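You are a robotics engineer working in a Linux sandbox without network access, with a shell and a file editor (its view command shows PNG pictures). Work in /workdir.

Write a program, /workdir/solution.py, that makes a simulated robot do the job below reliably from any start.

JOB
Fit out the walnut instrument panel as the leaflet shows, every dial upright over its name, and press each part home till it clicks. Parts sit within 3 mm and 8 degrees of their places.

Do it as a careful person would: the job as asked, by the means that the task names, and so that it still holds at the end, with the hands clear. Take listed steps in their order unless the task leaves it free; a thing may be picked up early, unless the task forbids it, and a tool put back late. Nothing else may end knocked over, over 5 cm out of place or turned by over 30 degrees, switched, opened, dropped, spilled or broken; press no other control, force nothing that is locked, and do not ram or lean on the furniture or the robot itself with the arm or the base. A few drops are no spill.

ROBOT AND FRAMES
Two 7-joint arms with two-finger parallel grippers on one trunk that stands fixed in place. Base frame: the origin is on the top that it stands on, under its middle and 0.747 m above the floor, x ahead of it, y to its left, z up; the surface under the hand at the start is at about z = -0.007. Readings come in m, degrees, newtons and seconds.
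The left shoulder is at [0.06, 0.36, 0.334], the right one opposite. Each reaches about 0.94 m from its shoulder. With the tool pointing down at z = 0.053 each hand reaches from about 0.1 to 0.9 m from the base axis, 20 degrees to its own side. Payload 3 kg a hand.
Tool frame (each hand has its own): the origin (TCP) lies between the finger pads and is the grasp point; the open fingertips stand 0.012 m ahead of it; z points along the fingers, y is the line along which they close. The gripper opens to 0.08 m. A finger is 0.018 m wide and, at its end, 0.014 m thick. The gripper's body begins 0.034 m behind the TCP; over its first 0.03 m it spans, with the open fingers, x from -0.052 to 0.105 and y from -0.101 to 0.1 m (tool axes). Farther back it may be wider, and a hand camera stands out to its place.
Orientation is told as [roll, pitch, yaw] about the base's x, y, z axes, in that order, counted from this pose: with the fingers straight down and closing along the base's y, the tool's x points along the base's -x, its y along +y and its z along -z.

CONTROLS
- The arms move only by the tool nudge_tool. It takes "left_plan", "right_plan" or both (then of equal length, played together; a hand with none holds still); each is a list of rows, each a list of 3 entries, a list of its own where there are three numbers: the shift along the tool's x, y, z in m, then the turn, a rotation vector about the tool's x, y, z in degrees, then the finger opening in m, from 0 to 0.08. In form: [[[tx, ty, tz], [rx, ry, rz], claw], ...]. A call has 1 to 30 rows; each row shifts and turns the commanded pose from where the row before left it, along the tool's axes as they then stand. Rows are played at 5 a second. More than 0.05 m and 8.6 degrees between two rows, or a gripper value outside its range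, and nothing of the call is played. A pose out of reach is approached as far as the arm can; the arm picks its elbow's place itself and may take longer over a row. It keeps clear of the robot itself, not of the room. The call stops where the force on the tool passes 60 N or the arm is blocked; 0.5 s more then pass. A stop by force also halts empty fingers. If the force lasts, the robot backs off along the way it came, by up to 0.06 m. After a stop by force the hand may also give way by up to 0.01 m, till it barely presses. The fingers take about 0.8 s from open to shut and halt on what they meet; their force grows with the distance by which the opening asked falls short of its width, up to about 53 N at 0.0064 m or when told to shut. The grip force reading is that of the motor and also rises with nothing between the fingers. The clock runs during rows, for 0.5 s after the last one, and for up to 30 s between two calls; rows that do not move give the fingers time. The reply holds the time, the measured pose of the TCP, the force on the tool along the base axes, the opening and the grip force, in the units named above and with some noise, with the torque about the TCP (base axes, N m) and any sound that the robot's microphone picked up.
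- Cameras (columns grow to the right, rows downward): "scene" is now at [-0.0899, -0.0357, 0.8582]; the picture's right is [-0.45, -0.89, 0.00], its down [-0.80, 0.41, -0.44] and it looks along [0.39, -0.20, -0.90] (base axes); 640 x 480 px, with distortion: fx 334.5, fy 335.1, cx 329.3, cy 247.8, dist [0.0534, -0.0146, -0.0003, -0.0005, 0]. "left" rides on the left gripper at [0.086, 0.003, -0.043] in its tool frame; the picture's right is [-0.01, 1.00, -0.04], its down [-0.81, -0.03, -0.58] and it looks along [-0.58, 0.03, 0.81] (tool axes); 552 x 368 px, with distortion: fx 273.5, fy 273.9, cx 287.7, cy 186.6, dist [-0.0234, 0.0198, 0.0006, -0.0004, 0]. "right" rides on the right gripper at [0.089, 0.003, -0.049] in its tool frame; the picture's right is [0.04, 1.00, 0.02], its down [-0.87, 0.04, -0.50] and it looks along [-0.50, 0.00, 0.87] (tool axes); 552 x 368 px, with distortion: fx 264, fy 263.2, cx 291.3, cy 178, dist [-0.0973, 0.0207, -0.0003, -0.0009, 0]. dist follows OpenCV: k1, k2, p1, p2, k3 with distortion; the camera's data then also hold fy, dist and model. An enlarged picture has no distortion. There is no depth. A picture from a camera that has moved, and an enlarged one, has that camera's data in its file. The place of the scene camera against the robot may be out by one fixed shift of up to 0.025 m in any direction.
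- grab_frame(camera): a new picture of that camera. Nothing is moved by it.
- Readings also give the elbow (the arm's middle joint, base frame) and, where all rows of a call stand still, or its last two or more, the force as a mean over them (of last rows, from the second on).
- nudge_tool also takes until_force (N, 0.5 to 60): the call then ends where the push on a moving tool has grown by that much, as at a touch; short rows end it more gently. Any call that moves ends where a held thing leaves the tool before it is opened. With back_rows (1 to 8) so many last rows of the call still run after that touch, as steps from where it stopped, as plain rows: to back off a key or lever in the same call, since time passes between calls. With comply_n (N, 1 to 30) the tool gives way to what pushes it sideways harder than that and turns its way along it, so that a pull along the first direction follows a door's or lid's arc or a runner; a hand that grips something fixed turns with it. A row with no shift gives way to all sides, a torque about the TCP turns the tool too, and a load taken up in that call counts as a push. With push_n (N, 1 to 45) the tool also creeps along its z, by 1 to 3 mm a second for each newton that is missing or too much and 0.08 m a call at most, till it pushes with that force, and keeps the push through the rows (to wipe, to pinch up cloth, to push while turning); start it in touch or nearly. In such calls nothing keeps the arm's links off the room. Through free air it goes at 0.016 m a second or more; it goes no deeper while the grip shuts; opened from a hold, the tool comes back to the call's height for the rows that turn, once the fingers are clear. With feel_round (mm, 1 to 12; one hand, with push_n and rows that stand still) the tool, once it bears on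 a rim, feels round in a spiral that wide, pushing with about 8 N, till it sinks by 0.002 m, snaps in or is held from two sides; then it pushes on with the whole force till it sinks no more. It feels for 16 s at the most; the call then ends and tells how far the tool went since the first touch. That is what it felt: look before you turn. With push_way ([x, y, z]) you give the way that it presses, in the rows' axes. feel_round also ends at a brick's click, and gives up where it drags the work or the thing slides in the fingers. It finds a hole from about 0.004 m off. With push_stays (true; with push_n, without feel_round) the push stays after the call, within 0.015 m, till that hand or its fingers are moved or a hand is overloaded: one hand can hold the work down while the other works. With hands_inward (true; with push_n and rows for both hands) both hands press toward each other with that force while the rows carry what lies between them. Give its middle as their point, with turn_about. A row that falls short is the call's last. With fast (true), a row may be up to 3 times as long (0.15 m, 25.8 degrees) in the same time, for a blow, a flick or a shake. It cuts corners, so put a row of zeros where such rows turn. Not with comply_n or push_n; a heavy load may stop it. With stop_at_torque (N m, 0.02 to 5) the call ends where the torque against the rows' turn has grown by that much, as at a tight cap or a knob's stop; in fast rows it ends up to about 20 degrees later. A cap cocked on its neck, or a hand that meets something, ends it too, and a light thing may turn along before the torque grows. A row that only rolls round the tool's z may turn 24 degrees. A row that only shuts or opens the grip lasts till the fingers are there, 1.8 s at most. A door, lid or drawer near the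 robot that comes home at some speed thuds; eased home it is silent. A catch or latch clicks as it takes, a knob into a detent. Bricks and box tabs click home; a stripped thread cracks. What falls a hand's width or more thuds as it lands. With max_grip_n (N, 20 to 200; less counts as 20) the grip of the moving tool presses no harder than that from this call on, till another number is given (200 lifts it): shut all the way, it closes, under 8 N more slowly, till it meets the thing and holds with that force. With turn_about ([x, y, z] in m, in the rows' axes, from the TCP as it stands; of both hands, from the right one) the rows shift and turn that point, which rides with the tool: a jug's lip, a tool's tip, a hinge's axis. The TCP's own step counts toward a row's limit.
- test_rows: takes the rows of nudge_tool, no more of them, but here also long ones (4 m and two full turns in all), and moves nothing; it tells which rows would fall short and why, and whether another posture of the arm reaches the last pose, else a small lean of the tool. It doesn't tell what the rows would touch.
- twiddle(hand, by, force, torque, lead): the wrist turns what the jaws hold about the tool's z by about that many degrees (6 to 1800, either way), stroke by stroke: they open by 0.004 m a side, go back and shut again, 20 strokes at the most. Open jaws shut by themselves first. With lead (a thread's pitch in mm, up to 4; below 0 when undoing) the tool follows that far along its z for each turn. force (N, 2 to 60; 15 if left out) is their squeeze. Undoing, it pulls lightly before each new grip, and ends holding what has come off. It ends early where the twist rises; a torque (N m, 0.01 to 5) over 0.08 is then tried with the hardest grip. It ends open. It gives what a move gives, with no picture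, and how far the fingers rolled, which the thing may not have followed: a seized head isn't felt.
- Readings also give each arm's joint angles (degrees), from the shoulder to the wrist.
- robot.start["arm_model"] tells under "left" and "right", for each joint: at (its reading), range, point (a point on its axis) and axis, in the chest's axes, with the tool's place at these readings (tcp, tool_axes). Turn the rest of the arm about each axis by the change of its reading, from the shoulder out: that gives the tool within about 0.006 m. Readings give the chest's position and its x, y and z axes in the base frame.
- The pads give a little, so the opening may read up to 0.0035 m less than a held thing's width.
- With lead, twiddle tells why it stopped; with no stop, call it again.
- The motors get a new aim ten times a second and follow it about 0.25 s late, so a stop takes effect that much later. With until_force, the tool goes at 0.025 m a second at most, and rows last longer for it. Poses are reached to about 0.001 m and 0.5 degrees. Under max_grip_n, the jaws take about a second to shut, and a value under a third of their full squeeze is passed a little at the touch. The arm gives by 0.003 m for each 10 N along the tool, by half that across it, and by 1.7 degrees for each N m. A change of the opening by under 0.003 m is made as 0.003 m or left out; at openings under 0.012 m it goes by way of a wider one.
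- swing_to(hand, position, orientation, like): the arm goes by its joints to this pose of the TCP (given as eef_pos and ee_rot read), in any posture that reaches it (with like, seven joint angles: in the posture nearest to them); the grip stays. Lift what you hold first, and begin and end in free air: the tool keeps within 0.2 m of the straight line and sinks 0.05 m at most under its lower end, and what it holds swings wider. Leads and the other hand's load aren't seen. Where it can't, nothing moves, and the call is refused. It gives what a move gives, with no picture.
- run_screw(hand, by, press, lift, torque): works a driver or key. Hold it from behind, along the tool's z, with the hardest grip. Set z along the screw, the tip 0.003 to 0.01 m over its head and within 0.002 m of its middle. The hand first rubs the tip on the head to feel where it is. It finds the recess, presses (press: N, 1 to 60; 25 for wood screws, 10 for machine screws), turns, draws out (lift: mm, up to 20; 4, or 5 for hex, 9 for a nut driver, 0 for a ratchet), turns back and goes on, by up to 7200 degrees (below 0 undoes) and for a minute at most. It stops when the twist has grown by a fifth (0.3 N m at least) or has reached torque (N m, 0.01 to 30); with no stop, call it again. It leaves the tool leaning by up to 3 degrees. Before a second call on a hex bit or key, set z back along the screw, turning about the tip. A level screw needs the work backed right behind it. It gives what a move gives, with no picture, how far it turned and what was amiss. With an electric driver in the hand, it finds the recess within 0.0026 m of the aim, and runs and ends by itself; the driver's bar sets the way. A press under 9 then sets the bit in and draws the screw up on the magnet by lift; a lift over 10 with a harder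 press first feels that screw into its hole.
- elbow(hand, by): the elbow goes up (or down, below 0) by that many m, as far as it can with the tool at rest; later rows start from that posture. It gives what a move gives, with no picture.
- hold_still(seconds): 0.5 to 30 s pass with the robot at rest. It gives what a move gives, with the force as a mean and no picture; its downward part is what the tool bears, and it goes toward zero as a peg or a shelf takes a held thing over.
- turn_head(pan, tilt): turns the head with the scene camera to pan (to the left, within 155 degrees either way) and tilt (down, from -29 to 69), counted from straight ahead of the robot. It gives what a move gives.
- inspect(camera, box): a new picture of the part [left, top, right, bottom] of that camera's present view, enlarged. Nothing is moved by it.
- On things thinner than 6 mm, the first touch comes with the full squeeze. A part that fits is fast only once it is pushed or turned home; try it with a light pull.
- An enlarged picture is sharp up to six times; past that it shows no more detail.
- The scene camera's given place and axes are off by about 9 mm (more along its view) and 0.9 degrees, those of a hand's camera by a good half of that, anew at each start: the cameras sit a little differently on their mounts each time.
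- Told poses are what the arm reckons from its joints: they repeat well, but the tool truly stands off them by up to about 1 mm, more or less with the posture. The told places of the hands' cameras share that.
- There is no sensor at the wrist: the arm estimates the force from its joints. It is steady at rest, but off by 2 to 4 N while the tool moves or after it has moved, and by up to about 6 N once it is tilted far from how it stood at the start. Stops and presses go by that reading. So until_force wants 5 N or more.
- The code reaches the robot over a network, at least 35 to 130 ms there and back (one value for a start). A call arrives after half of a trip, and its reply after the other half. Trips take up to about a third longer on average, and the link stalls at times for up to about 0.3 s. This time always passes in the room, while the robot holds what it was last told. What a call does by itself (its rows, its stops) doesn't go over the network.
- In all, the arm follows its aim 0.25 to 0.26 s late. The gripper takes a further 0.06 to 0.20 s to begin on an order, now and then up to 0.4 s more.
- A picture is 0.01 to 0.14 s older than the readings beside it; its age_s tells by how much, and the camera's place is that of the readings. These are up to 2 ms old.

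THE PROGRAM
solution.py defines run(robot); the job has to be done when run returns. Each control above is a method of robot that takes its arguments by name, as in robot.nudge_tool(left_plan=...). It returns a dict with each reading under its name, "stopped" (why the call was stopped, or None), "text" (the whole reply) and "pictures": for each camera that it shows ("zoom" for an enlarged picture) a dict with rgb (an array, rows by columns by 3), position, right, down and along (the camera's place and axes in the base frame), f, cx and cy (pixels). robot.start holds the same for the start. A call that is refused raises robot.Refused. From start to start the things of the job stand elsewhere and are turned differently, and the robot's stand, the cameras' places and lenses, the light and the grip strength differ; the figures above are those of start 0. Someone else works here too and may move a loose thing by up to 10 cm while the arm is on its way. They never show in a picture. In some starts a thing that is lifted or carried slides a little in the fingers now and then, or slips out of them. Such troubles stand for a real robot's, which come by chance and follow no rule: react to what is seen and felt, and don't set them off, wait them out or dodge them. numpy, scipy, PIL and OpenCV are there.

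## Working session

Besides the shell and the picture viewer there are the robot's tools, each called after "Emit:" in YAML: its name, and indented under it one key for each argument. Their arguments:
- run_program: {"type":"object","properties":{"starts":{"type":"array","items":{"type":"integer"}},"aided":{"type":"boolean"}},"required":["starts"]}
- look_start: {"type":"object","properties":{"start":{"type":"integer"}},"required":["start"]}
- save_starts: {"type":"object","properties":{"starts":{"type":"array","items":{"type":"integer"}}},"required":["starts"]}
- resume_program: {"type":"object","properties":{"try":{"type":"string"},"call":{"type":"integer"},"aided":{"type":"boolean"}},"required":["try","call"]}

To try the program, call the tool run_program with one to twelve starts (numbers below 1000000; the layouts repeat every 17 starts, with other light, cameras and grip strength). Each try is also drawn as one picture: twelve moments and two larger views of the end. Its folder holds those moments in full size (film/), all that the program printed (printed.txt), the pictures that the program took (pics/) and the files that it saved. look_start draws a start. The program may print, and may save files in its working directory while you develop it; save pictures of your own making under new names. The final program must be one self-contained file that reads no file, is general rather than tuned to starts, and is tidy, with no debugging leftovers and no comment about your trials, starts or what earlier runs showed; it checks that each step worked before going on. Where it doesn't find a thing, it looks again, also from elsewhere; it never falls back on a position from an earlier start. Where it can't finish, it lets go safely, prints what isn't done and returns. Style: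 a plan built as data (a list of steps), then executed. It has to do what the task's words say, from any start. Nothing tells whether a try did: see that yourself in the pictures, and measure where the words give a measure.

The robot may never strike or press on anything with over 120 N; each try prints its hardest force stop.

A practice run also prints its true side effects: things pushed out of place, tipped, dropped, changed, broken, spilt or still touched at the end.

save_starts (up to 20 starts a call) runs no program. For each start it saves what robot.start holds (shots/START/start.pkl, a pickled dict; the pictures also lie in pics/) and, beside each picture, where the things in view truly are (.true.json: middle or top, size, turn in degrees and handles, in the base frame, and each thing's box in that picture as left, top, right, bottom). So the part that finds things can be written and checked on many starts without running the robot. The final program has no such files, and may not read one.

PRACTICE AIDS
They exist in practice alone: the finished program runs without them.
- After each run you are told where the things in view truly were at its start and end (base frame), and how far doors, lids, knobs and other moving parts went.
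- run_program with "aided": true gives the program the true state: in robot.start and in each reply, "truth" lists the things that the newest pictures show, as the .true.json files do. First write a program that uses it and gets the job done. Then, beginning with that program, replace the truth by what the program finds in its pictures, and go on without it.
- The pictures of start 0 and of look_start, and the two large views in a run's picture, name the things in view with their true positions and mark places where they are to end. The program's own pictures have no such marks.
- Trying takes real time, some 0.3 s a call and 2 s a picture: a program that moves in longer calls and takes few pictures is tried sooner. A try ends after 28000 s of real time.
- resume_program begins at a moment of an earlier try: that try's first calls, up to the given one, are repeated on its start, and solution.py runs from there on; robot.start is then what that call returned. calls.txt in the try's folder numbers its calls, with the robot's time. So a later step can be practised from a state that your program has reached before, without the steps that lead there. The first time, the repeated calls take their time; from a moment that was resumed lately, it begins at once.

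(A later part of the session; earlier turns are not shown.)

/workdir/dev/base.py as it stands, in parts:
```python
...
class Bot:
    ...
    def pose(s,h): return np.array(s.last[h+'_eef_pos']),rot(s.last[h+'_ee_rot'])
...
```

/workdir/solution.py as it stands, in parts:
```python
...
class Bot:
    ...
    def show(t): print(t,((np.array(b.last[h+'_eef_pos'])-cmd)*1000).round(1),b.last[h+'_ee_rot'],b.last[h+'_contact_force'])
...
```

View /workdir/v/a.png

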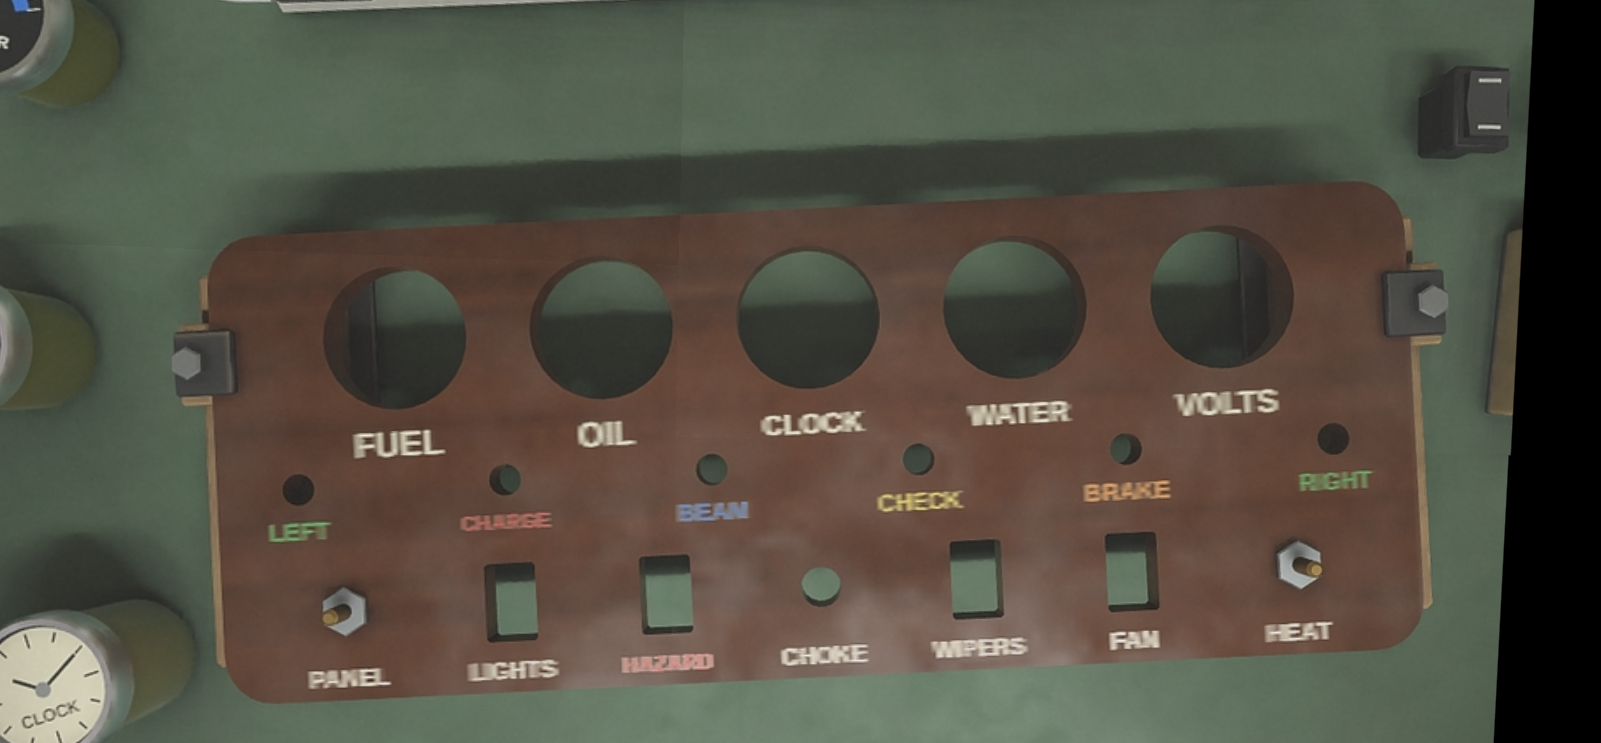

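```bash
cd /workdir; mkdir -p dev/src; cat > dev/src/00_head.py <<'EOF'
"""Fits out the walnut instrument panel in the order of the leaflet."""

import itertools
from dataclasses import dataclass, field

import cv2
import numpy as np
from scipy import ndimage
from scipy.optimize import least_squares, linear_sum_assignment
from scipy.spatial import cKDTree
from scipy.spatial.transform import Rotation

MM = 0.001
UP = np.array([0.0, 0.0, 1.0])
HANDS = ("left", "right")
SIDE = {"left": 1, "right": -1}
FINGERS_DOWN = np.diag([-1.0, 1.0, -1.0])


class Trouble(Exception):
    """Something did not go as it should; the message says what."""


def turn_z(degrees):
    c, s = np.cos(np.radians(degrees)), np.sin(np.radians(degrees))
    return np.array([[c, -s, 0], [s, c, 0], [0, 0, 1]])


def turn_about(vector):
    return Rotation.from_rotvec(vector).as_matrix()


def tool_axes(yaw=0.0, pitch=0.0, roll=0.0):
    return Rotation.from_euler("xyz", [roll, pitch, yaw], degrees=True).as_matrix() @ FINGERS_DOWN


def wrap(degrees, period=360.0):
    return (degrees + period / 2) % period - period / 2


def unit(vectors):
    return vectors / np.maximum(np.linalg.norm(vectors, axis=-1, keepdims=True), 1e-12)


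EOF
cat > dev/src/10_view.py <<'EOF'
# ---------------------------------------------------------------- pictures

def look_up(image, pixels):
    """Bilinear samples of an image at an array of (column, row) places."""
    flat = np.clip(pixels.reshape(-1, 2), -1e4, 1e4).astype(np.float32)
    padded = np.vstack([flat, np.zeros((-len(flat) % 512, 2), np.float32)]).reshape(-1, 512, 2)
    values = cv2.remap(image, padded, None, cv2.INTER_LINEAR, borderMode=cv2.BORDER_REPLICATE)
    return values.reshape(-1, *image.shape[2:])[:len(flat)].reshape(pixels.shape[:-1] + image.shape[2:])


class Lens:
    """A hand camera at one pose. `mount` is the measured error of its told place (shift, turn)."""

    def __init__(self, picture, mount):
        self.told_position = np.array(picture["position"], float)
        told = np.column_stack([picture["right"], picture["down"], picture["along"]])
        self.told_axes = Rotation.from_matrix(told).as_matrix()
        self.focal = np.array([picture["f"], picture.get("fy", picture["f"])])
        self.middle = np.array([picture["cx"], picture["cy"]])
        self.distortion = np.array(picture.get("dist", np.zeros(5)), float)
        self.size = np.array(picture["rgb"].shape[1::-1])
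        self.correct(mount)

    def correct(self, mount):
        self.position = self.told_position + self.told_axes @ mount[:3]
        self.axes = self.told_axes @ turn_about(mount[3:])

    def distort(self, plain):
        k1, k2, p1, p2, k3 = self.distortion
        x, y = plain[..., 0], plain[..., 1]
        r2 = np.minimum(x * x + y * y, 2.5)
        gain = 1 + r2 * (k1 + r2 * (k2 + r2 * k3))
        return np.stack([x * gain + 2 * p1 * x * y + p2 * (r2 + 2 * x * x),
                         y * gain + 2 * p2 * x * y + p1 * (r2 + 2 * y * y)], -1)

    def project(self, points):
        local = (points - self.position) @ self.axes
        plain = local[..., :2] / np.maximum(local[..., 2:], 1e-4)
        return (self.distort(plain) if self.distortion.any() else plain) * self.focal + self.middle

    def rays(self, pixels):
        """Directions through pixels, scaled to one metre along the camera's axis."""
        seen = (pixels - self.middle) / self.focal
        plain = seen
        for _ in range(12 if self.distortion.any() else 0):
            plain = plain + seen - self.distort(plain)
        return np.concatenate([plain, np.ones_like(plain[..., :1])], -1) @ self.axes.T

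    def on_level(self, pixels, height):
        rays = self.rays(pixels)
        return self.position + rays * (height - self.position[2]) / rays[..., 2:]

    def pixel_size(self, point):
        return float((point - self.position) @ self.axes[:, 2] / self.focal[0])


class View(Lens):
    """A picture together with its camera."""

    def __init__(self, picture, mount):
        super().__init__(picture, mount)
        self.rgb = picture["rgb"]

    def shows(self, points, margin=3):
        pixels = self.project(points)
        return ((pixels > margin) & (pixels < self.size - 1 - margin)).all(-1)

    def smooth(self, blur):
        return cv2.GaussianBlur(self.rgb.astype(np.float32), (0, 0), blur)

    def colours(self, points, blur=0.5):
        return look_up(self.smooth(blur), self.project(points))


def circle(radius, height=0.0, count=48):
    """An outline: rows of a point and the direction of the line there."""
    angle = np.linspace(0, 2 * np.pi, count, endpoint=False)
    c, s, zero = np.cos(angle), np.sin(angle), np.zeros(count)
    return np.column_stack([radius * c, radius * s, zero + height, -s, c, zero])


def rectangle(width, length, height=0.0, count=12):
    along = np.linspace(-0.38, 0.38, count)
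    rows = [[t * width, side * length, height, 1, 0, 0] for side in (-0.5, 0.5) for t in along]
    rows += [[side * width, t * length, height, 0, 1, 0] for side in (-0.5, 0.5) for t in along]
    return np.array(rows)


def placed(outline, origin, axes, scale):
    """An outline given in nominal millimetres, set into the room."""
    return np.hstack([origin + outline[:, :3] @ axes.T * scale * MM, outline[:, 3:] @ axes.T])


class Edges:
    """Finds outlines in a view by the steps of colour along them."""

    def __init__(self, view, blur=1.0):
        self.view = view
        self.image = view.smooth(blur)

    def drawn(self, outline):
        """The pixels of an outline and their normals."""
        pixels = self.view.project(outline[:, :3])
        along = unit(self.view.project(outline[:, :3] + 1e-4 * outline[:, 3:]) - pixels)
        return pixels, np.column_stack([along[:, 1], -along[:, 0]])

    def strength(self, pixels, normals):
        step = look_up(self.image, pixels + normals) - look_up(self.image, pixels - normals)
        return np.linalg.norm(step, axis=-1)

    def slide(self, outline, reach):
        """The shift in pixels that lays the outline best on edges, and how well it lies (0 to 1)."""
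        pixels, normals = self.drawn(outline)
        steps = np.arange(-np.ceil(reach), np.ceil(reach) + 1)
        shifts = np.stack(np.meshgrid(steps, steps), -1).reshape(-1, 1, 2)
        power = self.strength(pixels + shifts, normals) ** 2
        scores = (power / (power + 12.0 ** 2)).mean(1)
        return shifts[scores.argmax(), 0], float(scores.max())

    def nearest(self, pixels, normals, reach):
        """Per point: how far along its normal the nearest clear edge lies, and a weight for it."""
        steps = np.arange(-reach, reach + 0.01, 0.5)
        profile = self.strength(pixels[:, None] + steps[:, None] * normals[:, None], normals[:, None])
        left, mid, right = profile[:, :-4], profile[:, 2:-2], profile[:, 4:]
        peaks = (mid >= profile[:, 1:-3]) & (mid > profile[:, 3:-1]) & (2 * mid > left + right)
        merit = peaks * mid ** 2 / (mid ** 2 + 12.0 ** 2) * np.exp(-(steps[2:-2] / reach) ** 2)
        at = np.arange(len(pixels)), merit.argmax(1)
        bend = np.maximum(2 * mid[at] - left[at] - right[at], 1e-6)
        return steps[2:-2][at[1]] + np.clip((right[at] - left[at]) / (2 * bend), -0.5, 0.5), merit[at]

    def centre(self, outline, middle, reach):
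        """The pixel at which the middle of a closed outline is seen, and the share of it found."""
        shift, _ = self.slide(outline, reach)
        pixels, normals = self.drawn(outline)
        normals = normals * np.sign(((pixels - pixels.mean(0)) * normals).sum(1))[:, None]
        offsets, weights = self.nearest(pixels + shift, normals, 3.5)
        design = np.column_stack([normals, np.ones(len(normals))])
        fit = np.zeros(3)
        for spread in (1.5, 0.8, 0.5, 0.5):
            trust = np.sqrt(weights) / (1 + ((offsets - design @ fit) / spread) ** 2)
            fit = np.linalg.lstsq(design * trust[:, None], offsets * trust, rcond=1e-2)[0]
        share = np.mean((weights > 0.2) & (np.abs(offsets - design @ fit) < 0.8))
        return self.view.project(middle) + shift + fit[:2], float(share), fit[2]


EOF
cat > dev/lib.py <<'EOF'
import glob,pickle,json,os,time,sys
for _f in sorted(glob.glob('/workdir/dev/src/*.py')): exec(compile(open(_f).read(),_f,'exec'))
np.set_printoptions(precision=4,suppress=True,linewidth=170)
def load(f): return pickle.load(open(f,'rb'))
def put(name,im): cv2.imwrite(f'/workdir/v/{name}.png',np.clip(im,0,255).astype(np.uint8)[...,::-1] if im.ndim==3 else np.clip(im,0,255).astype(np.uint8))
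def tile(ims,cols):
    H=max(i.shape[0] for i in ims); W=max(i.shape[1] for i in ims)
    M=np.zeros((H*-(-len(ims)//cols),W*cols,3),np.uint8)
    for k,i in enumerate(ims): M[k//cols*H:k//cols*H+i.shape[0],k%cols*W:k%cols*W+i.shape[1]]=np.clip(i if i.ndim==3 else i[...,None],0,255)
    return M
EOF
cat > dev/t2.py <<'EOF'
exec(open('/workdir/dev/lib.py').read())
H=[((u,45.5),circle(26.1)) for u in (-152,-76,0,76,152)]+[((u,-8),circle(5.7,count=32)) for u in (-190,-114,-38,38,114,190)]+[((u,-52.5),rectangle(18.7,28.3)) for u in (-114,-57,57,114)]+[((0,-52.5),circle(7.15,count=32))]
mount=np.zeros(6)
views=[(k,View(load(f'runs/009_start2/c{k}_{j}.pkl'),mount)) for k in range(9) for j in range(4)]
P=np.array([0.46-442*0.00035,0.3-813*0.00035,0.057,-90+2.9,0.93])
UV=np.array([h[0]+(0,) for h in H],float)
def world(P,UV): return P[:3]+UV@turn_z(P[3]).T*P[4]*MM
for it in range(3):
    obs=[]
    for k,v in views:
        v.correct(mount); E=Edges(v); W=world(P,UV)
        O=[placed(h[1],w,turn_z(P[3]),P[4]) for h,w in zip(H,W)]
        idx=[i for i in range(16) if v.shows(O[i][:,:3],20 if it==0 else 6).all()]
        if len(idx)<2: continue
        sh=np.zeros(2)
        if it==0:
            sh,sc=E.slide(np.vstack([O[i] for i in idx])[::2],30)
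        v.middle=v.middle+sh
        for i in idx:
            px,share,dr=E.centre(O[i],W[i],6 if it==0 else 3)
            if share>0.6: obs.append((k,v,i,px,share,dr*v.pixel_size(W[i])/MM/P[4]))
        v.middle=v.middle-sh
    def res(x,mode):
        for k,v in views: v.correct(x[5:11])
        uv=UV.copy()
        if 'uv' in mode: uv[:,:2]+=x[14:46].reshape(16,2)
        W=world(x[:5],uv); r=[]
        for k,v,i,px,_,_ in obs:
            w=W[i]+(x[46+3*k:49+3*k]*MM if 'pose' in mode else 0)
            q=v.project(w)
            if 'f' in mode: q=(q-v.middle)*(1+x[11])+v.middle+x[12:14]*v.focal
            r.append((q-px)*v.pixel_size(W[i])/MM)
        return np.r_[np.ravel(r),x[14:46]*0.05,x[46:]*0.3]
    for mode in ([()] if it<2 else [(),('uv',),('uv','f'),('uv','pose'),('uv','f','pose')]):
        x0=np.r_[P,mount,np.zeros(3+32+27)]
        s=least_squares(res,x0,args=(mode,),loss='soft_l1',f_scale=0.2,x_scale=np.r_[[1e-3]*3,.1,.003,[1e-3]*3,[3e-3]*3,[3e-3]*3,[1]*59],max_nfev=12)
        print(it,mode,len(obs),s.x[:5],s.x[5:8]*1000,np.degrees(s.x[8:11]),s.x[11:14],'rms',np.sqrt(np.mean(s.fun[:2*len(obs)]**2)),np.median(abs(s.fun[:2*len(obs)])))
    P,mount=s.x[:5],s.x[5:11]
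print((UV[:,:2]+s.x[14:46].reshape(16,2)).T.round(2)); print(s.x[46:].reshape(9,3).T.round(2))
print([round(np.median([o[5] for o in obs if o[2]==i]),2) for i in range(16)])
EOF
time python3 dev/t2.py
```

```text
0 () 64 [  0.3037   0.0147   0.063  -87.269    0.9334] [-1.6339 -2.8277 -5.4795] [-0.2288  0.221   0.1737] [0.0087 0.0085 0.0254] rms 0.21657900227795948 0.16563523405185832
1 () 81 [  0.3037   0.0146   0.0629 -87.294    0.9332] [-1.7531 -3.0383 -5.4013] [-0.2546  0.2343  0.1465] [10.2452  2.4813 10.2359] rms 0.2536780919532775 0.16423254588256384
2 () 81 [  0.3037   0.0146   0.0629 -87.2963   0.9332] [-1.7612 -3.045  -5.4038] [-0.2557  0.2353  0.1485] [2.125  0.5262 1.9505] rms 0.25031798873158334 0.1618024073168951
2 ('uv',) 81 [  0.3037   0.0146   0.0628 -87.299    0.9336] [-1.7324 -3.3505 -5.5086] [-0.3081  0.2233  0.1306] [ 0.0036 -0.0016 -0.0004] rms 0.09877520659751986 0.06428975892556132
2 ('uv', 'f') 81 [  0.3037   0.0146   0.0628 -87.2902   0.9334] [-1.7638 -3.3125 -5.8146] [-0.2748  0.1443  0.1177] [ 0.0014 -0.0016 -0.0004] rms 0.09354518449136766 0.06420469852671451
2 ('uv', 'pose') 81 [  0.3037   0.0145   0.0628 -87.299    0.9334] [-1.5385 -2.9774 -5.4956] [-0.2259  0.1708  0.1356] [-0. -0.  0.] rms 0.03278274510651182 0.0183951719051666
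2 ('uv', 'f', 'pose') 81 [  0.3037   0.0145   0.0628 -87.3311   0.9337] [-1.3733 -3.0955 -5.459 ] [-0.1805  0.1494  0.1569] [-0.0003  0.0003 -0.0014] rms 0.03052224451990347 0.018267081217505324
[[-151.78  -75.9    -0.01   75.89  151.81 -189.78 -113.86  -37.96   37.96  113.86  189.79 -113.88  -56.96   56.94  113.86    0.01]
 [  46.     45.95   45.97   45.98   45.98   -8.01   -8.02   -8.02   -8.03   -8.     -7.99  -52.96  -52.97  -52.98  -52.97  -52.94]]
[[-0.09 -0.01  0.1   0.04 -0.05 -0.04  0.22 -0.07 -0.09]
 [-0.18 -0.05  0.13 -0.07 -0.14  0.22  0.01  0.05  0.04]
 [-0.06  0.1   0.14 -0.05  0.07 -0.13 -0.05  0.04 -0.06]]
[np.float64(0.12), np.float64(0.08), np.float64(0.08), np.float64(0.12), np.float64(0.08), np.float64(0.0), np.float64(0.04), np.float64(0.06), np.float64(0.06), np.float64(0.05), np.float64(0.03), np.float64(0.09), np.float64(0.09), np.float64(0.08), np.float64(0.08), np.float64(0.11)]
real	0m4.844s
user	0m8.088s
sys	0m0.216s
```

```bash
cd /workdir
cat > dev/src/20_arms.py <<'EOF'
# ---------------------------------------------------------------- arms

OPEN = 0.08
SIGHT = np.array([-0.375, 0.0, 0.927])      # tool axes: the middle of what a hand camera sees past the fingers


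class Arms:
    """Moves the hands along straight lines and takes their pictures."""

    def __init__(self, robot):
        self.robot = robot
        self.reading = robot.start
        self.aim = {hand: self.pose(hand) for hand in HANDS}
        self.opening = dict.fromkeys(HANDS, OPEN)
        self.mount = {hand: np.zeros(6) for hand in HANDS}
        self.eye = {}
        for hand in HANDS:
            position, axes = self.pose(hand)
            self.eye[hand] = (robot.start["pictures"][hand]["position"] - position) @ axes

    def pose(self, hand):
        roll, pitch, yaw = self.reading[f"{hand}_ee_rot"]
        return np.array(self.reading[f"{hand}_eef_pos"]), tool_axes(yaw, pitch, roll)

    def joints(self, hand):
        return np.array(self.reading[f"{hand}_joint angles"])

    def width(self, hand):
        return self.reading[f"{hand}_grip_width"]

    def force(self, hand):
        return np.array(self.reading[f"{hand}_contact_force"])

    def heard(self, word):
        return word in self.reading["text"]

    def rows(self, hand, poses, step=0.04, angle=8.0):
        """Rows that lead through the poses, each leg beginning and ending gently."""
        rows = []
        position, axes = self.aim[hand]
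        for goal, goal_axes in poses:
            turn = Rotation.from_matrix(axes.T @ goal_axes).as_rotvec()
            count = max(np.linalg.norm(goal - position) / step, np.degrees(np.linalg.norm(turn)) / angle)
            shares = np.ones(1) if count < 0.6 else np.r_[0.5, np.ones(int(count)), 0.5]
            for share in shares / shares.sum():
                rows.append([((goal - position) @ axes * share).tolist(), np.degrees(turn * share).tolist(),
                             self.opening[hand]])
                axes = axes @ turn_about(turn * share)
            position = goal
        return rows

    def rest(self, hand, count):
        return [[[0.0] * 3, [0.0] * 3, self.opening[hand]]] * count

    def play(self, hand, rows, goal=None, **options):
        """Plays rows and keeps track of the commanded pose; tells whether they ran through."""
        for first in range(0, len(rows), 30):
            self.reading = self.robot.nudge_tool(**{f"{hand}_plan": rows[first:first + 30]}, **options)
            if self.reading["stopped"] or self.heard("out of reach"):
                self.aim[hand] = self.pose(hand)
                return False
        position, axes = self.aim[hand] = self.pose(hand)
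        if goal is not None and np.linalg.norm(position - goal[0]) < 3 * MM:
            turn = Rotation.from_matrix(axes.T @ goal[1]).as_rotvec()
            self.aim[hand] = (position + goal[0]) / 2, axes @ turn_about(turn / 2)
        return True

    def move(self, hand, *poses, step=0.04, settle=0, **options):
        return self.play(hand, self.rows(hand, poses, step) + self.rest(hand, settle), poses[-1], **options)

    def sighting(self, hand, target, distance, axes):
        """The pose from which the hand's camera sees the target at this distance."""
        return target - axes @ (self.eye[hand] + distance * SIGHT), axes

    def picture(self, hand):
        return self.noted(hand, self.robot.grab_frame(camera=hand)["pictures"][hand])

    def enlarged(self, hand, points):
        """An enlarged picture that holds these points."""
        start = self.robot.start
        lens = Lens(start["pictures"][hand], self.mount[hand])
        roll, pitch, yaw = start[f"{hand}_ee_rot"]
        position, axes = self.pose(hand)
        pixels = lens.project((points - position) @ axes @ tool_axes(yaw, pitch, roll).T + start[f"{hand}_eef_pos"])
        pixels = np.clip(pixels, 0, lens.size)
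        half = np.maximum(np.ptp(pixels, axis=0), lens.size / 6) / 2
        middle = np.clip((pixels.min(0) + pixels.max(0)) / 2, half, lens.size - half)
        box = [int(round(edge)) for edge in (*(middle - half), *(middle + half))]
        return self.noted(hand, self.robot.inspect(camera=hand, box=box)["pictures"]["zoom"])

    def noted(self, hand, picture):
        return View(picture, self.mount[hand], hand, self.pose(hand), self.width(hand))


EOF
python3 - <<'EOF'
p='/workdir/dev/src/10_view.py'; s=open(p).read()
s=s.replace('''    """A picture together with its camera."""

    def __init__(self, picture, mount):
        super().__init__(picture, mount)
        self.rgb = picture["rgb"]

    def shows(self, points, margin=3):
        pixels = self.project(points)
        return ((pixels > margin) & (pixels < self.size - 1 - margin)).all(-1)
''','''    """A picture together with its camera and the state of the hand that took it."""

    def __init__(self, picture, mount, hand, tool, opening):
        super().__init__(picture, mount)
        self.rgb, self.hand, self.tool, self.opening = picture["rgb"], hand, tool, opening

    def past_fingers(self, directions):
        position, axes = self.tool
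        eye, rays = (self.position - position) @ axes, directions @ axes
        crossing = eye + rays * (eye[0] - 0.01) / np.maximum(-rays[..., :1], 1e-6)
        return (crossing[..., 2] > 0.017) | (np.abs(crossing[..., 1]) < 0.38 * self.opening - 0.003)

    def frames(self, points, margin=3):
        pixels = self.project(points)
        return ((pixels > margin) & (pixels < self.size - 1 - margin)).all(-1)

    def shows(self, points, margin=3):
        return self.frames(points, margin) & self.past_fingers(points - self.position)
''')
s=s.replace("return self.view.project(middle) + shift + fit[:2], float(share), fit[2]","return self.view.project(middle) + shift + fit[:2], float(share)")
open(p,'w').write(s)
EOF
cat > dev/src/30_panel.py <<'EOF'
# ---------------------------------------------------------------- the panel
# Measures of the kit are nominal millimetres; all of them share one scale, which is measured.
# On the panel, u runs to the right, v towards the dials' tops and w up from its face.

PANEL_SIZE = (440, 170)
PANEL_HEIGHT = 70.6
DIAL_SEATS = [(u, 46) for u in (-152, -76, 0, 76, 152)]
JEWEL_SEATS = [(u, -8) for u in (-190, -114, -38, 38, 114, 190)]
ROCKER_SEATS = [(u, -53) for u in (-114, -57, 57, 114)]
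CHOKE_SEAT = (0, -53)
KNOB_SEATS = [(-174, -53), (174, -53)]
HOLES = {**dict.fromkeys(DIAL_SEATS, circle(26.25)), **dict.fromkeys(JEWEL_SEATS, circle(5.75, count=32)),
         **dict.fromkeys(ROCKER_SEATS, rectangle(18.9, 28.5, count=10)), CHOKE_SEAT: circle(7.25, count=32)}


@dataclass
class Panel:
    origin: np.ndarray
    yaw: float
    scale: float

    @property
    def table(self):
        return self.origin[2] - PANEL_HEIGHT * self.scale * MM

    def at(self, u, v, w=0.0):
        local = np.stack(np.broadcast_arrays(u, v, w), -1)
        return self.origin + local @ turn_z(self.yaw).T * self.scale * MM

    def local(self, points):
        return (points - self.origin) @ turn_z(self.yaw) / (self.scale * MM)

    def rim(self, seat):
        return placed(HOLES[seat], self.at(*seat), turn_z(self.yaw), self.scale)


def level_grid(x_range, y_range, height, cell):
    x, y = np.meshgrid(np.arange(*x_range, cell), np.arange(*y_range, cell), indexing="ij")
    return np.stack([x, y, np.full_like(x, height)], -1)


def spot_panel(view):
    """The panel's rough place in one view, by the red of its wood round the dials' holes, and a score."""
    cell, height = 0.003, 0.065
    grid = level_grid((0.0, 0.75), (-0.85, 0.85), height, cell)
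    colours = view.colours(grid, 0.8)
    red = (colours[..., 0] - colours[..., 1]) / (colours[..., 0] + colours[..., 1] + 10)
    red = np.clip(red - cv2.GaussianBlur(red, (0, 0), 12), -0.05, 0.05) * view.shows(grid)
    red = (red + np.random.default_rng(0).normal(0, 0.003, red.shape)).astype(np.float32)
    window = level_grid((-0.15, 0.15), (-0.27, 0.27), 0.0, cell)
    best = (-1.0, None)
    for yaw, scale in itertools.product(np.arange(-114, -65, 2.0), np.arange(0.86, 1.17, 0.025)):
        u, v, _ = np.moveaxis(Panel(np.zeros(3), yaw, scale).local(window), -1, 0)
        wood = (np.abs(u) < PANEL_SIZE[0] / 2) & (np.abs(v) < PANEL_SIZE[1] / 2)
        for seat in DIAL_SEATS:
            wood &= np.hypot(u - seat[0], v - seat[1]) > 25
        wood = wood.astype(np.float32)
        scores = cv2.matchTemplate(red, wood - cv2.GaussianBlur(wood, (0, 0), 12), cv2.TM_CCOEFF_NORMED)
        at = np.unravel_index(scores.argmax(), scores.shape)
        if scores[at] > best[0]:
            best = float(scores[at]), Panel(grid[at] - window[0, 0], yaw, scale)
    return best


def sight_holes(view, panel, doubt):
    """Where the view shows each hole, given a panel whose place may be out by `doubt` metres."""
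    seats = [seat for seat in HOLES if view.shows(panel.rim(seat)[:, :3], 6).all()]
    if len(seats) < 3:
        return []
    edges = Edges(view)
    middle = np.mean([panel.at(*seat) for seat in seats], 0)
    size = view.pixel_size(middle)
    shift, _ = Edges(view, 1.5).slide(np.vstack([panel.rim(seat)[::2] for seat in seats]), min(doubt / size, 36))
    offset = view.on_level(view.project(middle) + shift, middle[2]) - middle
    near = Panel(panel.origin + offset, panel.yaw, panel.scale)
    found = [(seat, *edges.centre(near.rim(seat), near.at(*seat), 1 + doubt / size / 5)) for seat in seats]
    return [(seat, pixel) for seat, pixel, share in found if share > 0.5]


def adjust(panel, mounts, views, doubt):
    """Fits the panel's place and scale and the cameras' mounts to the holes that the views show."""
    sightings = [(view, sight_holes(view, panel, doubt)) for view in views]
    sightings = [(view, *map(np.array, zip(*found))) for view, found in sightings if found]
    if not sightings:
        raise Trouble("the panel's holes cannot be made out")

    def unpack(values):
        return Panel(values[:3], values[3], values[4]), dict(zip(HANDS, values[5:].reshape(2, 6)))

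    def misses(values):
        trial, mount = unpack(values)
        result = [values[5:] / np.tile([0.02] * 3 + [0.04] * 3, 2), [(values[2] - 0.065) / 0.1]]
        for view, seats, pixels in sightings:
            view.correct(mount[view.hand])
            points = trial.at(*seats.T)
            size = view.pixel_size(points.mean(0)) / MM
            result.append(((view.project(points) - pixels) * size / np.hypot(1, size)).ravel())
        return np.concatenate(result)

    start = np.r_[panel.origin, panel.yaw, panel.scale, mounts["left"], mounts["right"]]
    fit = least_squares(misses, start, loss="soft_l1", f_scale=0.2, x_scale="jac")
    fit = least_squares(misses, fit.x, loss="cauchy", f_scale=0.3, x_scale="jac")
    panel, found = unpack(fit.x)
    mounts.update(found)
    for view in views:
        view.correct(mounts[view.hand])
    hands = np.concatenate([[view.hand] * 2 * len(seats) for view, seats, _ in sightings])
    good = np.abs(fit.fun[13:]) < 0.5
    return panel, {hand: int(good[hands == hand].sum() // 2) for hand in HANDS}


EOF
cat > dev/t3.py <<'EOF'
exec(open('/workdir/dev/lib.py').read())
for s in (0,16,11,7):
    for h in HANDS:
        v=View(load(f'runs/007_start{s}/home_{h}.pkl'),np.zeros(6),h,(np.array([0.42,0.36*SIDE[h],0.47]),tool_axes(0,25)),0.08)
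        t=time.time(); print(s,h,spot_panel(v),time.time()-t)
EOF
python3 dev/t3.py
```

```text
0 left (0.3387799859046936, Panel(origin=array([ 0.312, -0.136,  0.065]), yaw=np.float64(-90.0), scale=np.float64(1.06))) 1.3149049282073975
0 right (0.76920485496521, Panel(origin=array([ 0.303, -0.226,  0.065]), yaw=np.float64(-90.0), scale=np.float64(1.0850000000000002))) 1.3047103881835938
16 left (0.3349219858646393, Panel(origin=array([0.306, 0.002, 0.065]), yaw=np.float64(-90.0), scale=np.float64(0.9600000000000001))) 1.310807228088379
16 right (0.751722514629364, Panel(origin=array([ 0.297, -0.217,  0.065]), yaw=np.float64(-92.0), scale=np.float64(1.0850000000000002))) 1.329688310623169
11 left (0.23421882092952728, Panel(origin=array([ 0.312, -0.202,  0.065]), yaw=np.float64(-94.0), scale=np.float64(0.86))) 1.3097033500671387
11 right (0.7654126882553101, Panel(origin=array([ 0.333, -0.283,  0.065]), yaw=np.float64(-90.0), scale=np.float64(0.9850000000000001))) 1.319565773010254
7 left (0.5872339010238647, Panel(origin=array([0.333, 0.02 , 0.065]), yaw=np.float64(-86.0), scale=np.float64(1.0100000000000002))) 1.2783963680267334
7 right (0.7113913297653198, Panel(origin=array([ 0.327, -0.001,  0.065]), yaw=np.float64(-86.0), scale=np.float64(1.0100000000000002))) 1.2331628799438477
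```

```bash
cd /workdir; cat > dev/src/15_limb.py <<'EOF'
# ---------------------------------------------------------------- kinematics

class Limb:
    """One arm's geometry: the posture with the elbow up in which it reaches a pose of the tool."""

    def __init__(self, model, chest):
        points = np.array(model["point"]) + chest
        self.joint_axes = unit(np.array(model["axis"]))
        self.at, self.limits = np.array(model["at"]), np.array(model["range"])
        self.shoulder = points[0]
        self.upper, self.fore = np.linalg.norm(points[3] - points[0]), np.linalg.norm(points[4] - points[3])
        self.upper_skew = np.arccos(abs(self.joint_axes[2] @ unit(points[3] - points[0])))
        self.fore_skew = np.arccos(abs(self.joint_axes[4] @ unit(points[4] - points[3])))
        tool = np.array(model["tool_axes"])
        wrist = (points[4] - chest - model["tcp"]) @ tool
        self.length, self.offset = -wrist[2], np.hypot(*wrist[:2])
        self.tool_x = tool[:, 0]
        lines = self.lines(points[3], points[4], unit(tool[:, :2] @ wrist[:2]), tool[:, 2])
        self.signs = np.sign(np.sum(lines * self.joint_axes[1:], -1))[:, None]

    def lines(self, elbow, wrist, outward, along):
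        """The directions of joints two to seven in a posture."""
        upper, fore = unit(elbow - self.shoulder), unit(elbow - wrist)
        hinge = unit(np.cross(upper, wrist - elbow))
        upper = upper * np.cos(self.upper_skew) - np.cross(hinge, upper) * np.sin(self.upper_skew)
        fore = fore * np.cos(self.fore_skew) + np.cross(hinge, fore) * np.sin(self.fore_skew)
        second = unit(np.cross(UP, upper) + 1e-3 * hinge)
        return np.array([second * np.sign(second @ hinge), upper, hinge, fore, np.cross(along, outward), along])

    def joints_for(self, lines, tool_x):
        wanted = np.vstack([lines * self.signs, tool_x])
        known = np.vstack([self.joint_axes, self.tool_x])
        turns = []
        for index in range(7):
            axis, now, then = known[index], known[index + 1], wanted[index]
            turns.append(np.arctan2(np.cross(now, then) @ axis, now @ then))
            known = known @ turn_about(axis * turns[-1]).T
        middle = self.limits.mean(1)
        return middle + wrap(self.at + np.degrees(turns) - middle)

    def flange(self, pose):
        return pose[0] - self.length * pose[1][:, 2]

    def posture(self, pose):
        """The elbow, the wrist and the joint angles, or None where the pose is out of easy reach."""
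        axes = pose[1]
        swivel = np.radians(np.arange(0, 360, 2.0))[:, None]
        outward = np.cos(swivel) * axes[:, 0] + np.sin(swivel) * axes[:, 1]
        wrist = self.flange(pose) + self.offset * outward
        span = np.linalg.norm(self.shoulder - wrist, axis=1, keepdims=True)
        back = (self.shoulder - wrist) / span
        corner = np.arccos(np.clip((span ** 2 + self.fore ** 2 - self.upper ** 2) / (2 * span * self.fore), -1, 1))
        flat, steep = np.sum(back * outward, 1, keepdims=True), -back @ axes[:, 2:]
        cosine = np.cos(corner + self.fore_skew) / np.hypot(flat, steep)
        rise = np.arctan2(steep, flat) + np.arccos(np.clip(cosine, -1, 1))
        fore = np.cos(rise) * outward - np.sin(rise) * axes[:, 2]
        aside = unit(fore - back * np.sum(fore * back, 1, keepdims=True))
        elbow = wrist + self.fore * (np.cos(corner) * back + np.sin(corner) * aside)
        upright = np.sum(aside * unit(UP - back * back[:, 2:]), 1)
        usable = (np.abs(cosine) < 1) & (span > 0.226) & (span < self.upper + self.fore - 0.012) & (flat > 0)
        merit = np.where(usable[:, 0], upright, -1)
        best = merit.argmax()
        if merit[best] < 0.85:
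            return None
        lines = self.lines(elbow[best], wrist[best], outward[best], axes[:, 2])
        return elbow[best], wrist[best], self.joints_for(lines, axes[:, 0])

    def slack(self, joints):
        """How far each joint is from its nearer stop, in degrees."""
        return np.minimum(joints - self.limits[:, 0], self.limits[:, 1] - joints)


EOF
cat > dev/t4.py <<'EOF'
exec(open('/workdir/dev/lib.py').read())
def fk(m,chest,q):
    P=np.array(m['point']+[m['tcp']])+chest; A=np.array(m['axis']); T=np.array(m['tool_axes'])
    for i in range(7):
        R=turn_about(A[i]*np.radians(q[i]-m['at'][i])); P[i:]=(P[i:]-P[i])@R.T+P[i]; A[i:]=A[i:]@R.T; T=R@T
    return P[-1],T
for s in (0,5):
  d=load(f'shots/{s}/start.pkl')
  for h in HANDS:
    L=Limb(d['arm_model'][h],np.array(d['chest position']))
    print(L.upper,L.fore,L.length,L.offset,np.degrees([L.upper_skew,L.fore_skew]))
    for p,y,pi in [(d[h+'_eef_pos'],0,0),([0.4,0.36*SIDE[h],0.1],60,0),([0.27,0.36*SIDE[h],0.1],0,30),([0.3,-0.3*SIDE[h],0.08],-40,20),([0.16,0.64*SIDE[h],0.55],70*SIDE[h],0)]:
        t=time.time(); r=L.posture((np.array(p),tool_axes(y,pi))); t=time.time()-t
        if r is None: print(h,p,None); continue
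        f=fk(d['arm_model'][h],np.array(d['chest position']),r[2])
        print(h,p,y,pi,r[2].round(0),r[0].round(2),'err',np.abs(f[0]-p).max().round(4),np.abs(f[1]-tool_axes(y,pi)).max().round(4),round(t*1000,1))
EOF
python3 dev/t4.py
```

```text
0.32657614732248896 0.39280197300930153 0.20701751999999995 0.08801203635320115 [14.6232 12.1391]
left [0.4849, -0.013, 0.3586] 0 0 [ 17.   2.  25. 112.  -1.  66.  42.] [0.13 0.3  0.65] err 0.0001 0.0 1.0
left [0.4, 0.36, 0.1] 60 0 [  0.  -3.  -0. 167.  -0.  16.  60.] [0.13 0.36 0.65] err 0.0 0.0 0.6
left [0.27, 0.36, 0.1] 0 30 [  0.  -9.  -0. 170.  -0.  49.  -0.] [0.09 0.36 0.66] err 0.0 0.0 0.5
left [0.3, -0.3, 0.08] -40 20 [67. 58.  0. 64.  9. 76. 24.] [0.18 0.07 0.43] err 0.0 0.0 0.5
left [0.16, 0.64, 0.55] 70 0 [-70. -44.  -0. 125.  -0.  98.  -0.] [0.   0.21 0.62] err 0.0001 0.0 0.5
0.32664918490637623 0.392788505432631 0.20705493 0.08801807263102106 [14.6221 12.129 ]
right [0.083, -0.7793, 0.3734] 0 0 [-84. -24.  -2. 137.  -1.  67. -86.] [ 0.05 -0.31  0.66] err 0.0 0.0004 0.5
right [0.4, -0.36, 0.1] 60 0 [ -0.  -3.   0. 167.   0.  16. -60.] [ 0.13 -0.36  0.65] err 0.0 0.0004 0.5
right [0.27, -0.36, 0.1] 0 30 [ -0.  -9.   0. 170.   0.  49.  -0.] [ 0.09 -0.36  0.66] err 0.0001 0.0003 0.5
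right [0.3, 0.3, 0.08] -40 20 [68. 44. -1. 93. 31. 41. 84.] [ 0.17 -0.1   0.5 ] err 0.0002 0.0004 0.5
right [0.16, -0.64, 0.55] -70 0 [-70. -44.  -0. 125.  -0.  98.  -0.] [ 0.   -0.21  0.62] err 0.0001 0.0004 0.5
0.32665973121889397 0.39274831635539825 0.20698032000000008 0.08809353149128941 [14.6254 12.123 ]
left [0.583, 0.089, 0.3205] 0 0 [ 22.   8.   6. 111.  -1.  62.  28.] [0.17 0.31 0.64] err 0.0001 0.0004 0.6
left [0.4, 0.36, 0.1] 60 0 [  0.  -3.   0. 167.   0.  16.  60.] [0.13 0.36 0.65] err 0.0001 0.0004 0.7
left [0.27, 0.36, 0.1] 0 30 [  0.  -9.   0. 170.   0.  49.   0.] [0.09 0.36 0.66] err 0.0001 0.0003 0.5
left [0.3, -0.3, 0.08] -40 20 [67. 58.  0. 64.  9. 76. 24.] [0.18 0.07 0.43] err 0.0001 0.0004 0.5
left [0.16, 0.64, 0.55] 70 0 [-70. -44.  -0. 125.  -0.  98.   0.] [0.   0.21 0.62] err 0.0001 0.0004 0.5
0.32661214000707317 0.3927324152651523 0.20704429000000002 0.08781215921051591 [14.631  12.1283]
right [0.422, -0.3676, 0.352] 0 0 [ -3. -34.   1. 149.   1.  66.  -2.] [-0.05 -0.35  0.64] err 0.0002 0.001 0.5
right [0.4, -0.36, 0.1] 60 0 [ -0.  -3.  -0. 167.  -0.  16. -60.] [ 0.13 -0.36  0.65] err 0.0002 0.001 0.5
right [0.27, -0.36, 0.1] 0 30 [ -0.  -9.  -0. 170.  -0.  49.   0.] [ 0.09 -0.36  0.66] err 0.0002 0.0009 0.5
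right [0.3, 0.3, 0.08] -40 20 [68. 44. -1. 93. 31. 41. 84.] [ 0.17 -0.1   0.5 ] err 0.0002 0.0009 0.5
right [0.16, -0.64, 0.55] -70 0 [-70. -44.  -0. 125.  -0.  98.   0.] [ 0.   -0.21  0.62] err 0.0002 0.001 0.5
```

```bash
cd /workdir
cat > dev/build.sh <<'EOF'
#!/bin/bash
cd /workdir; cat dev/src/*.py "$@" > solution.py; python3 -m py_compile solution.py && rm -rf __pycache__
EOF
chmod +x dev/build.sh
cat > dev/x1.py <<'EOF'
import pickle
def run(robot):
    a=Arms(robot)
    a.move('left',(np.array([0.45,0.25,0.42]),tool_axes(0)))
    V=[]
    a.move('right',(np.array([0.45,-0.25,0.45]),tool_axes(0)))
    for yaw,op in ((0,0.08),(-90,0.08),(-90,0.02),(-90,0.0)):
        a.opening['left']=op
        a.move('left',(np.array([0.42,0.3,0.40]),tool_axes(yaw)),settle=4)
        a.move('right',a.sighting('right',np.array([0.42,0.3,0.42]),0.42,tool_axes(90,-68)),settle=2)
        p,R=a.pose('left')
        V.append((a.enlarged('right',p+np.array([[-.15,0,-.03],[.15,0,.18]])),p,R,a.eye['left']))
        V.append((a.enlarged('right',p+np.array([[-.05,0,-.02],[.05,0,.05]])),p,R,a.eye['left']))
    pickle.dump([(v.__dict__,*r) for v,*r in V],open('v.pkl','wb'))
EOF
dev/build.sh dev/x1.py
cat >> dev/lib.py <<'EOF'
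def mk(d):
    v=View.__new__(View); v.__dict__.update(d); return v
def last(): return sorted(glob.glob('/workdir/runs/*'))[-1]
EOF
cat > dev/t5.py <<'EOF'
exec(open('/workdir/dev/lib.py').read())
ims=[]
for k,(d,p,R,eye) in enumerate(load(last()+'/v.pkl')):
    if k in (4,6): continue
    v=mk(d); res=0.0005 if k%2==0 else 0.0002
    a,b=np.meshgrid(np.arange(-275,275)*res,(np.arange(-300,100))*res)
    P=p+a[...,None]*R[:,0 if k<2 else 1]+b[...,None]*R[:,2]
    im=v.colours(P).astype(np.uint8).copy(); st=int(round((0.02 if k%2==0 else 0.01)/res))
    for i in range(275%st,550,st):
        for j in range(300%st,400,st): cv2.circle(im,(i,j),1,(255,0,0) if i==275 or j==300 else (255,255,0),-1)
    ims.append(im)
print(eye); put('a',tile(ims,3))
EOF
```

```text
(no output)
```

Emit:
run_program:
  starts: [2]
  aided: true

```text
start 2: the program ran to its end; ended at 23 s after 18 calls; force stops 0; side effects: none; picture: runs/010_start2/film.png
truly, at the start (base frame, m): cream choke pull middle [0.537, 0.379, 0.027], turned 19.0 degrees; fuel gauge middle [0.318, 0.433, 0.016], turned -60.0 degrees; oil gauge middle [0.204, 0.362, 0.02], turned -64.0 degrees; dash clock middle [0.216, 0.291, 0.023], turned -72.0 degrees; water gauge middle [0.463, 0.321, 0.018], turned -100.0 degrees; volt gauge middle [0.34, 0.331, 0.021], turned -87.0 degrees; green warning jewel middle [0.325, -0.323, 0.021], turned -152.0 degrees; red warning jewel middle [0.362, -0.327, 0.021], turned 54.0 degrees; blue warning jewel middle [0.367, -0.285, 0.021], turned 19.0 degrees; yellow warning jewel middle [0.33, -0.281, 0.021], turned -29.0 degrees; orange warning jewel middle [0.358, -0.368, 0.021], turned -35.0 degrees; green warning jewel middle [0.321, -0.364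, 0.021], turned -143.0 degrees; black dash rocker middle [0.431, -0.242, 0.013], turned -91.0 degrees; red dash rocker middle [0.431, -0.293, 0.013], turned -107.0 degrees; black dash rocker middle [0.422, -0.362, 0.013], turned -61.0 degrees; black dash rocker middle [0.522, -0.253, 0.013], turned -118.0 degrees
truly, at the end (base frame, m): cream choke pull middle [0.537, 0.379, 0.027], turned 19.0 degrees; fuel gauge middle [0.318, 0.433, 0.016], turned -60.0 degrees; oil gauge middle [0.204, 0.362, 0.02], turned -64.0 degrees; dash clock middle [0.216, 0.291, 0.023], turned -72.0 degrees; water gauge middle [0.463, 0.321, 0.018], turned -100.0 degrees; volt gauge middle [0.34, 0.331, 0.021], turned -87.0 degrees; green warning jewel middle [0.325, -0.323, 0.021], turned -152.0 degrees; red warning jewel middle [0.362, -0.327, 0.021], turned 54.0 degrees; blue warning jewel middle [0.367, -0.285, 0.021], turned 19.0 degrees; yellow warning jewel middle [0.33, -0.281, 0.021], turned -29.0 degrees; orange warning jewel middle [0.358, -0.368, 0.021], turned -35.0 degrees; green warning jewel middle [0.321, -0.364, 0.021], turned -143.0 degrees; black dash rocker middle [0.431, -0.242, 0.013], turned -91.0 degrees; red dash rocker middle [0.431, -0.293, 0.013], turned -107.0 degrees; black dash rocker middle [0.422, -0.362, 0.013], turned -61.0 degrees; black dash rocker middle [0.522, -0.253, 0.013], turned -118.0 degrees
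```

```bash
cd /workdir; python3 dev/t5.py
```

```text
[ 0.0881 -0.0017 -0.0483]
```

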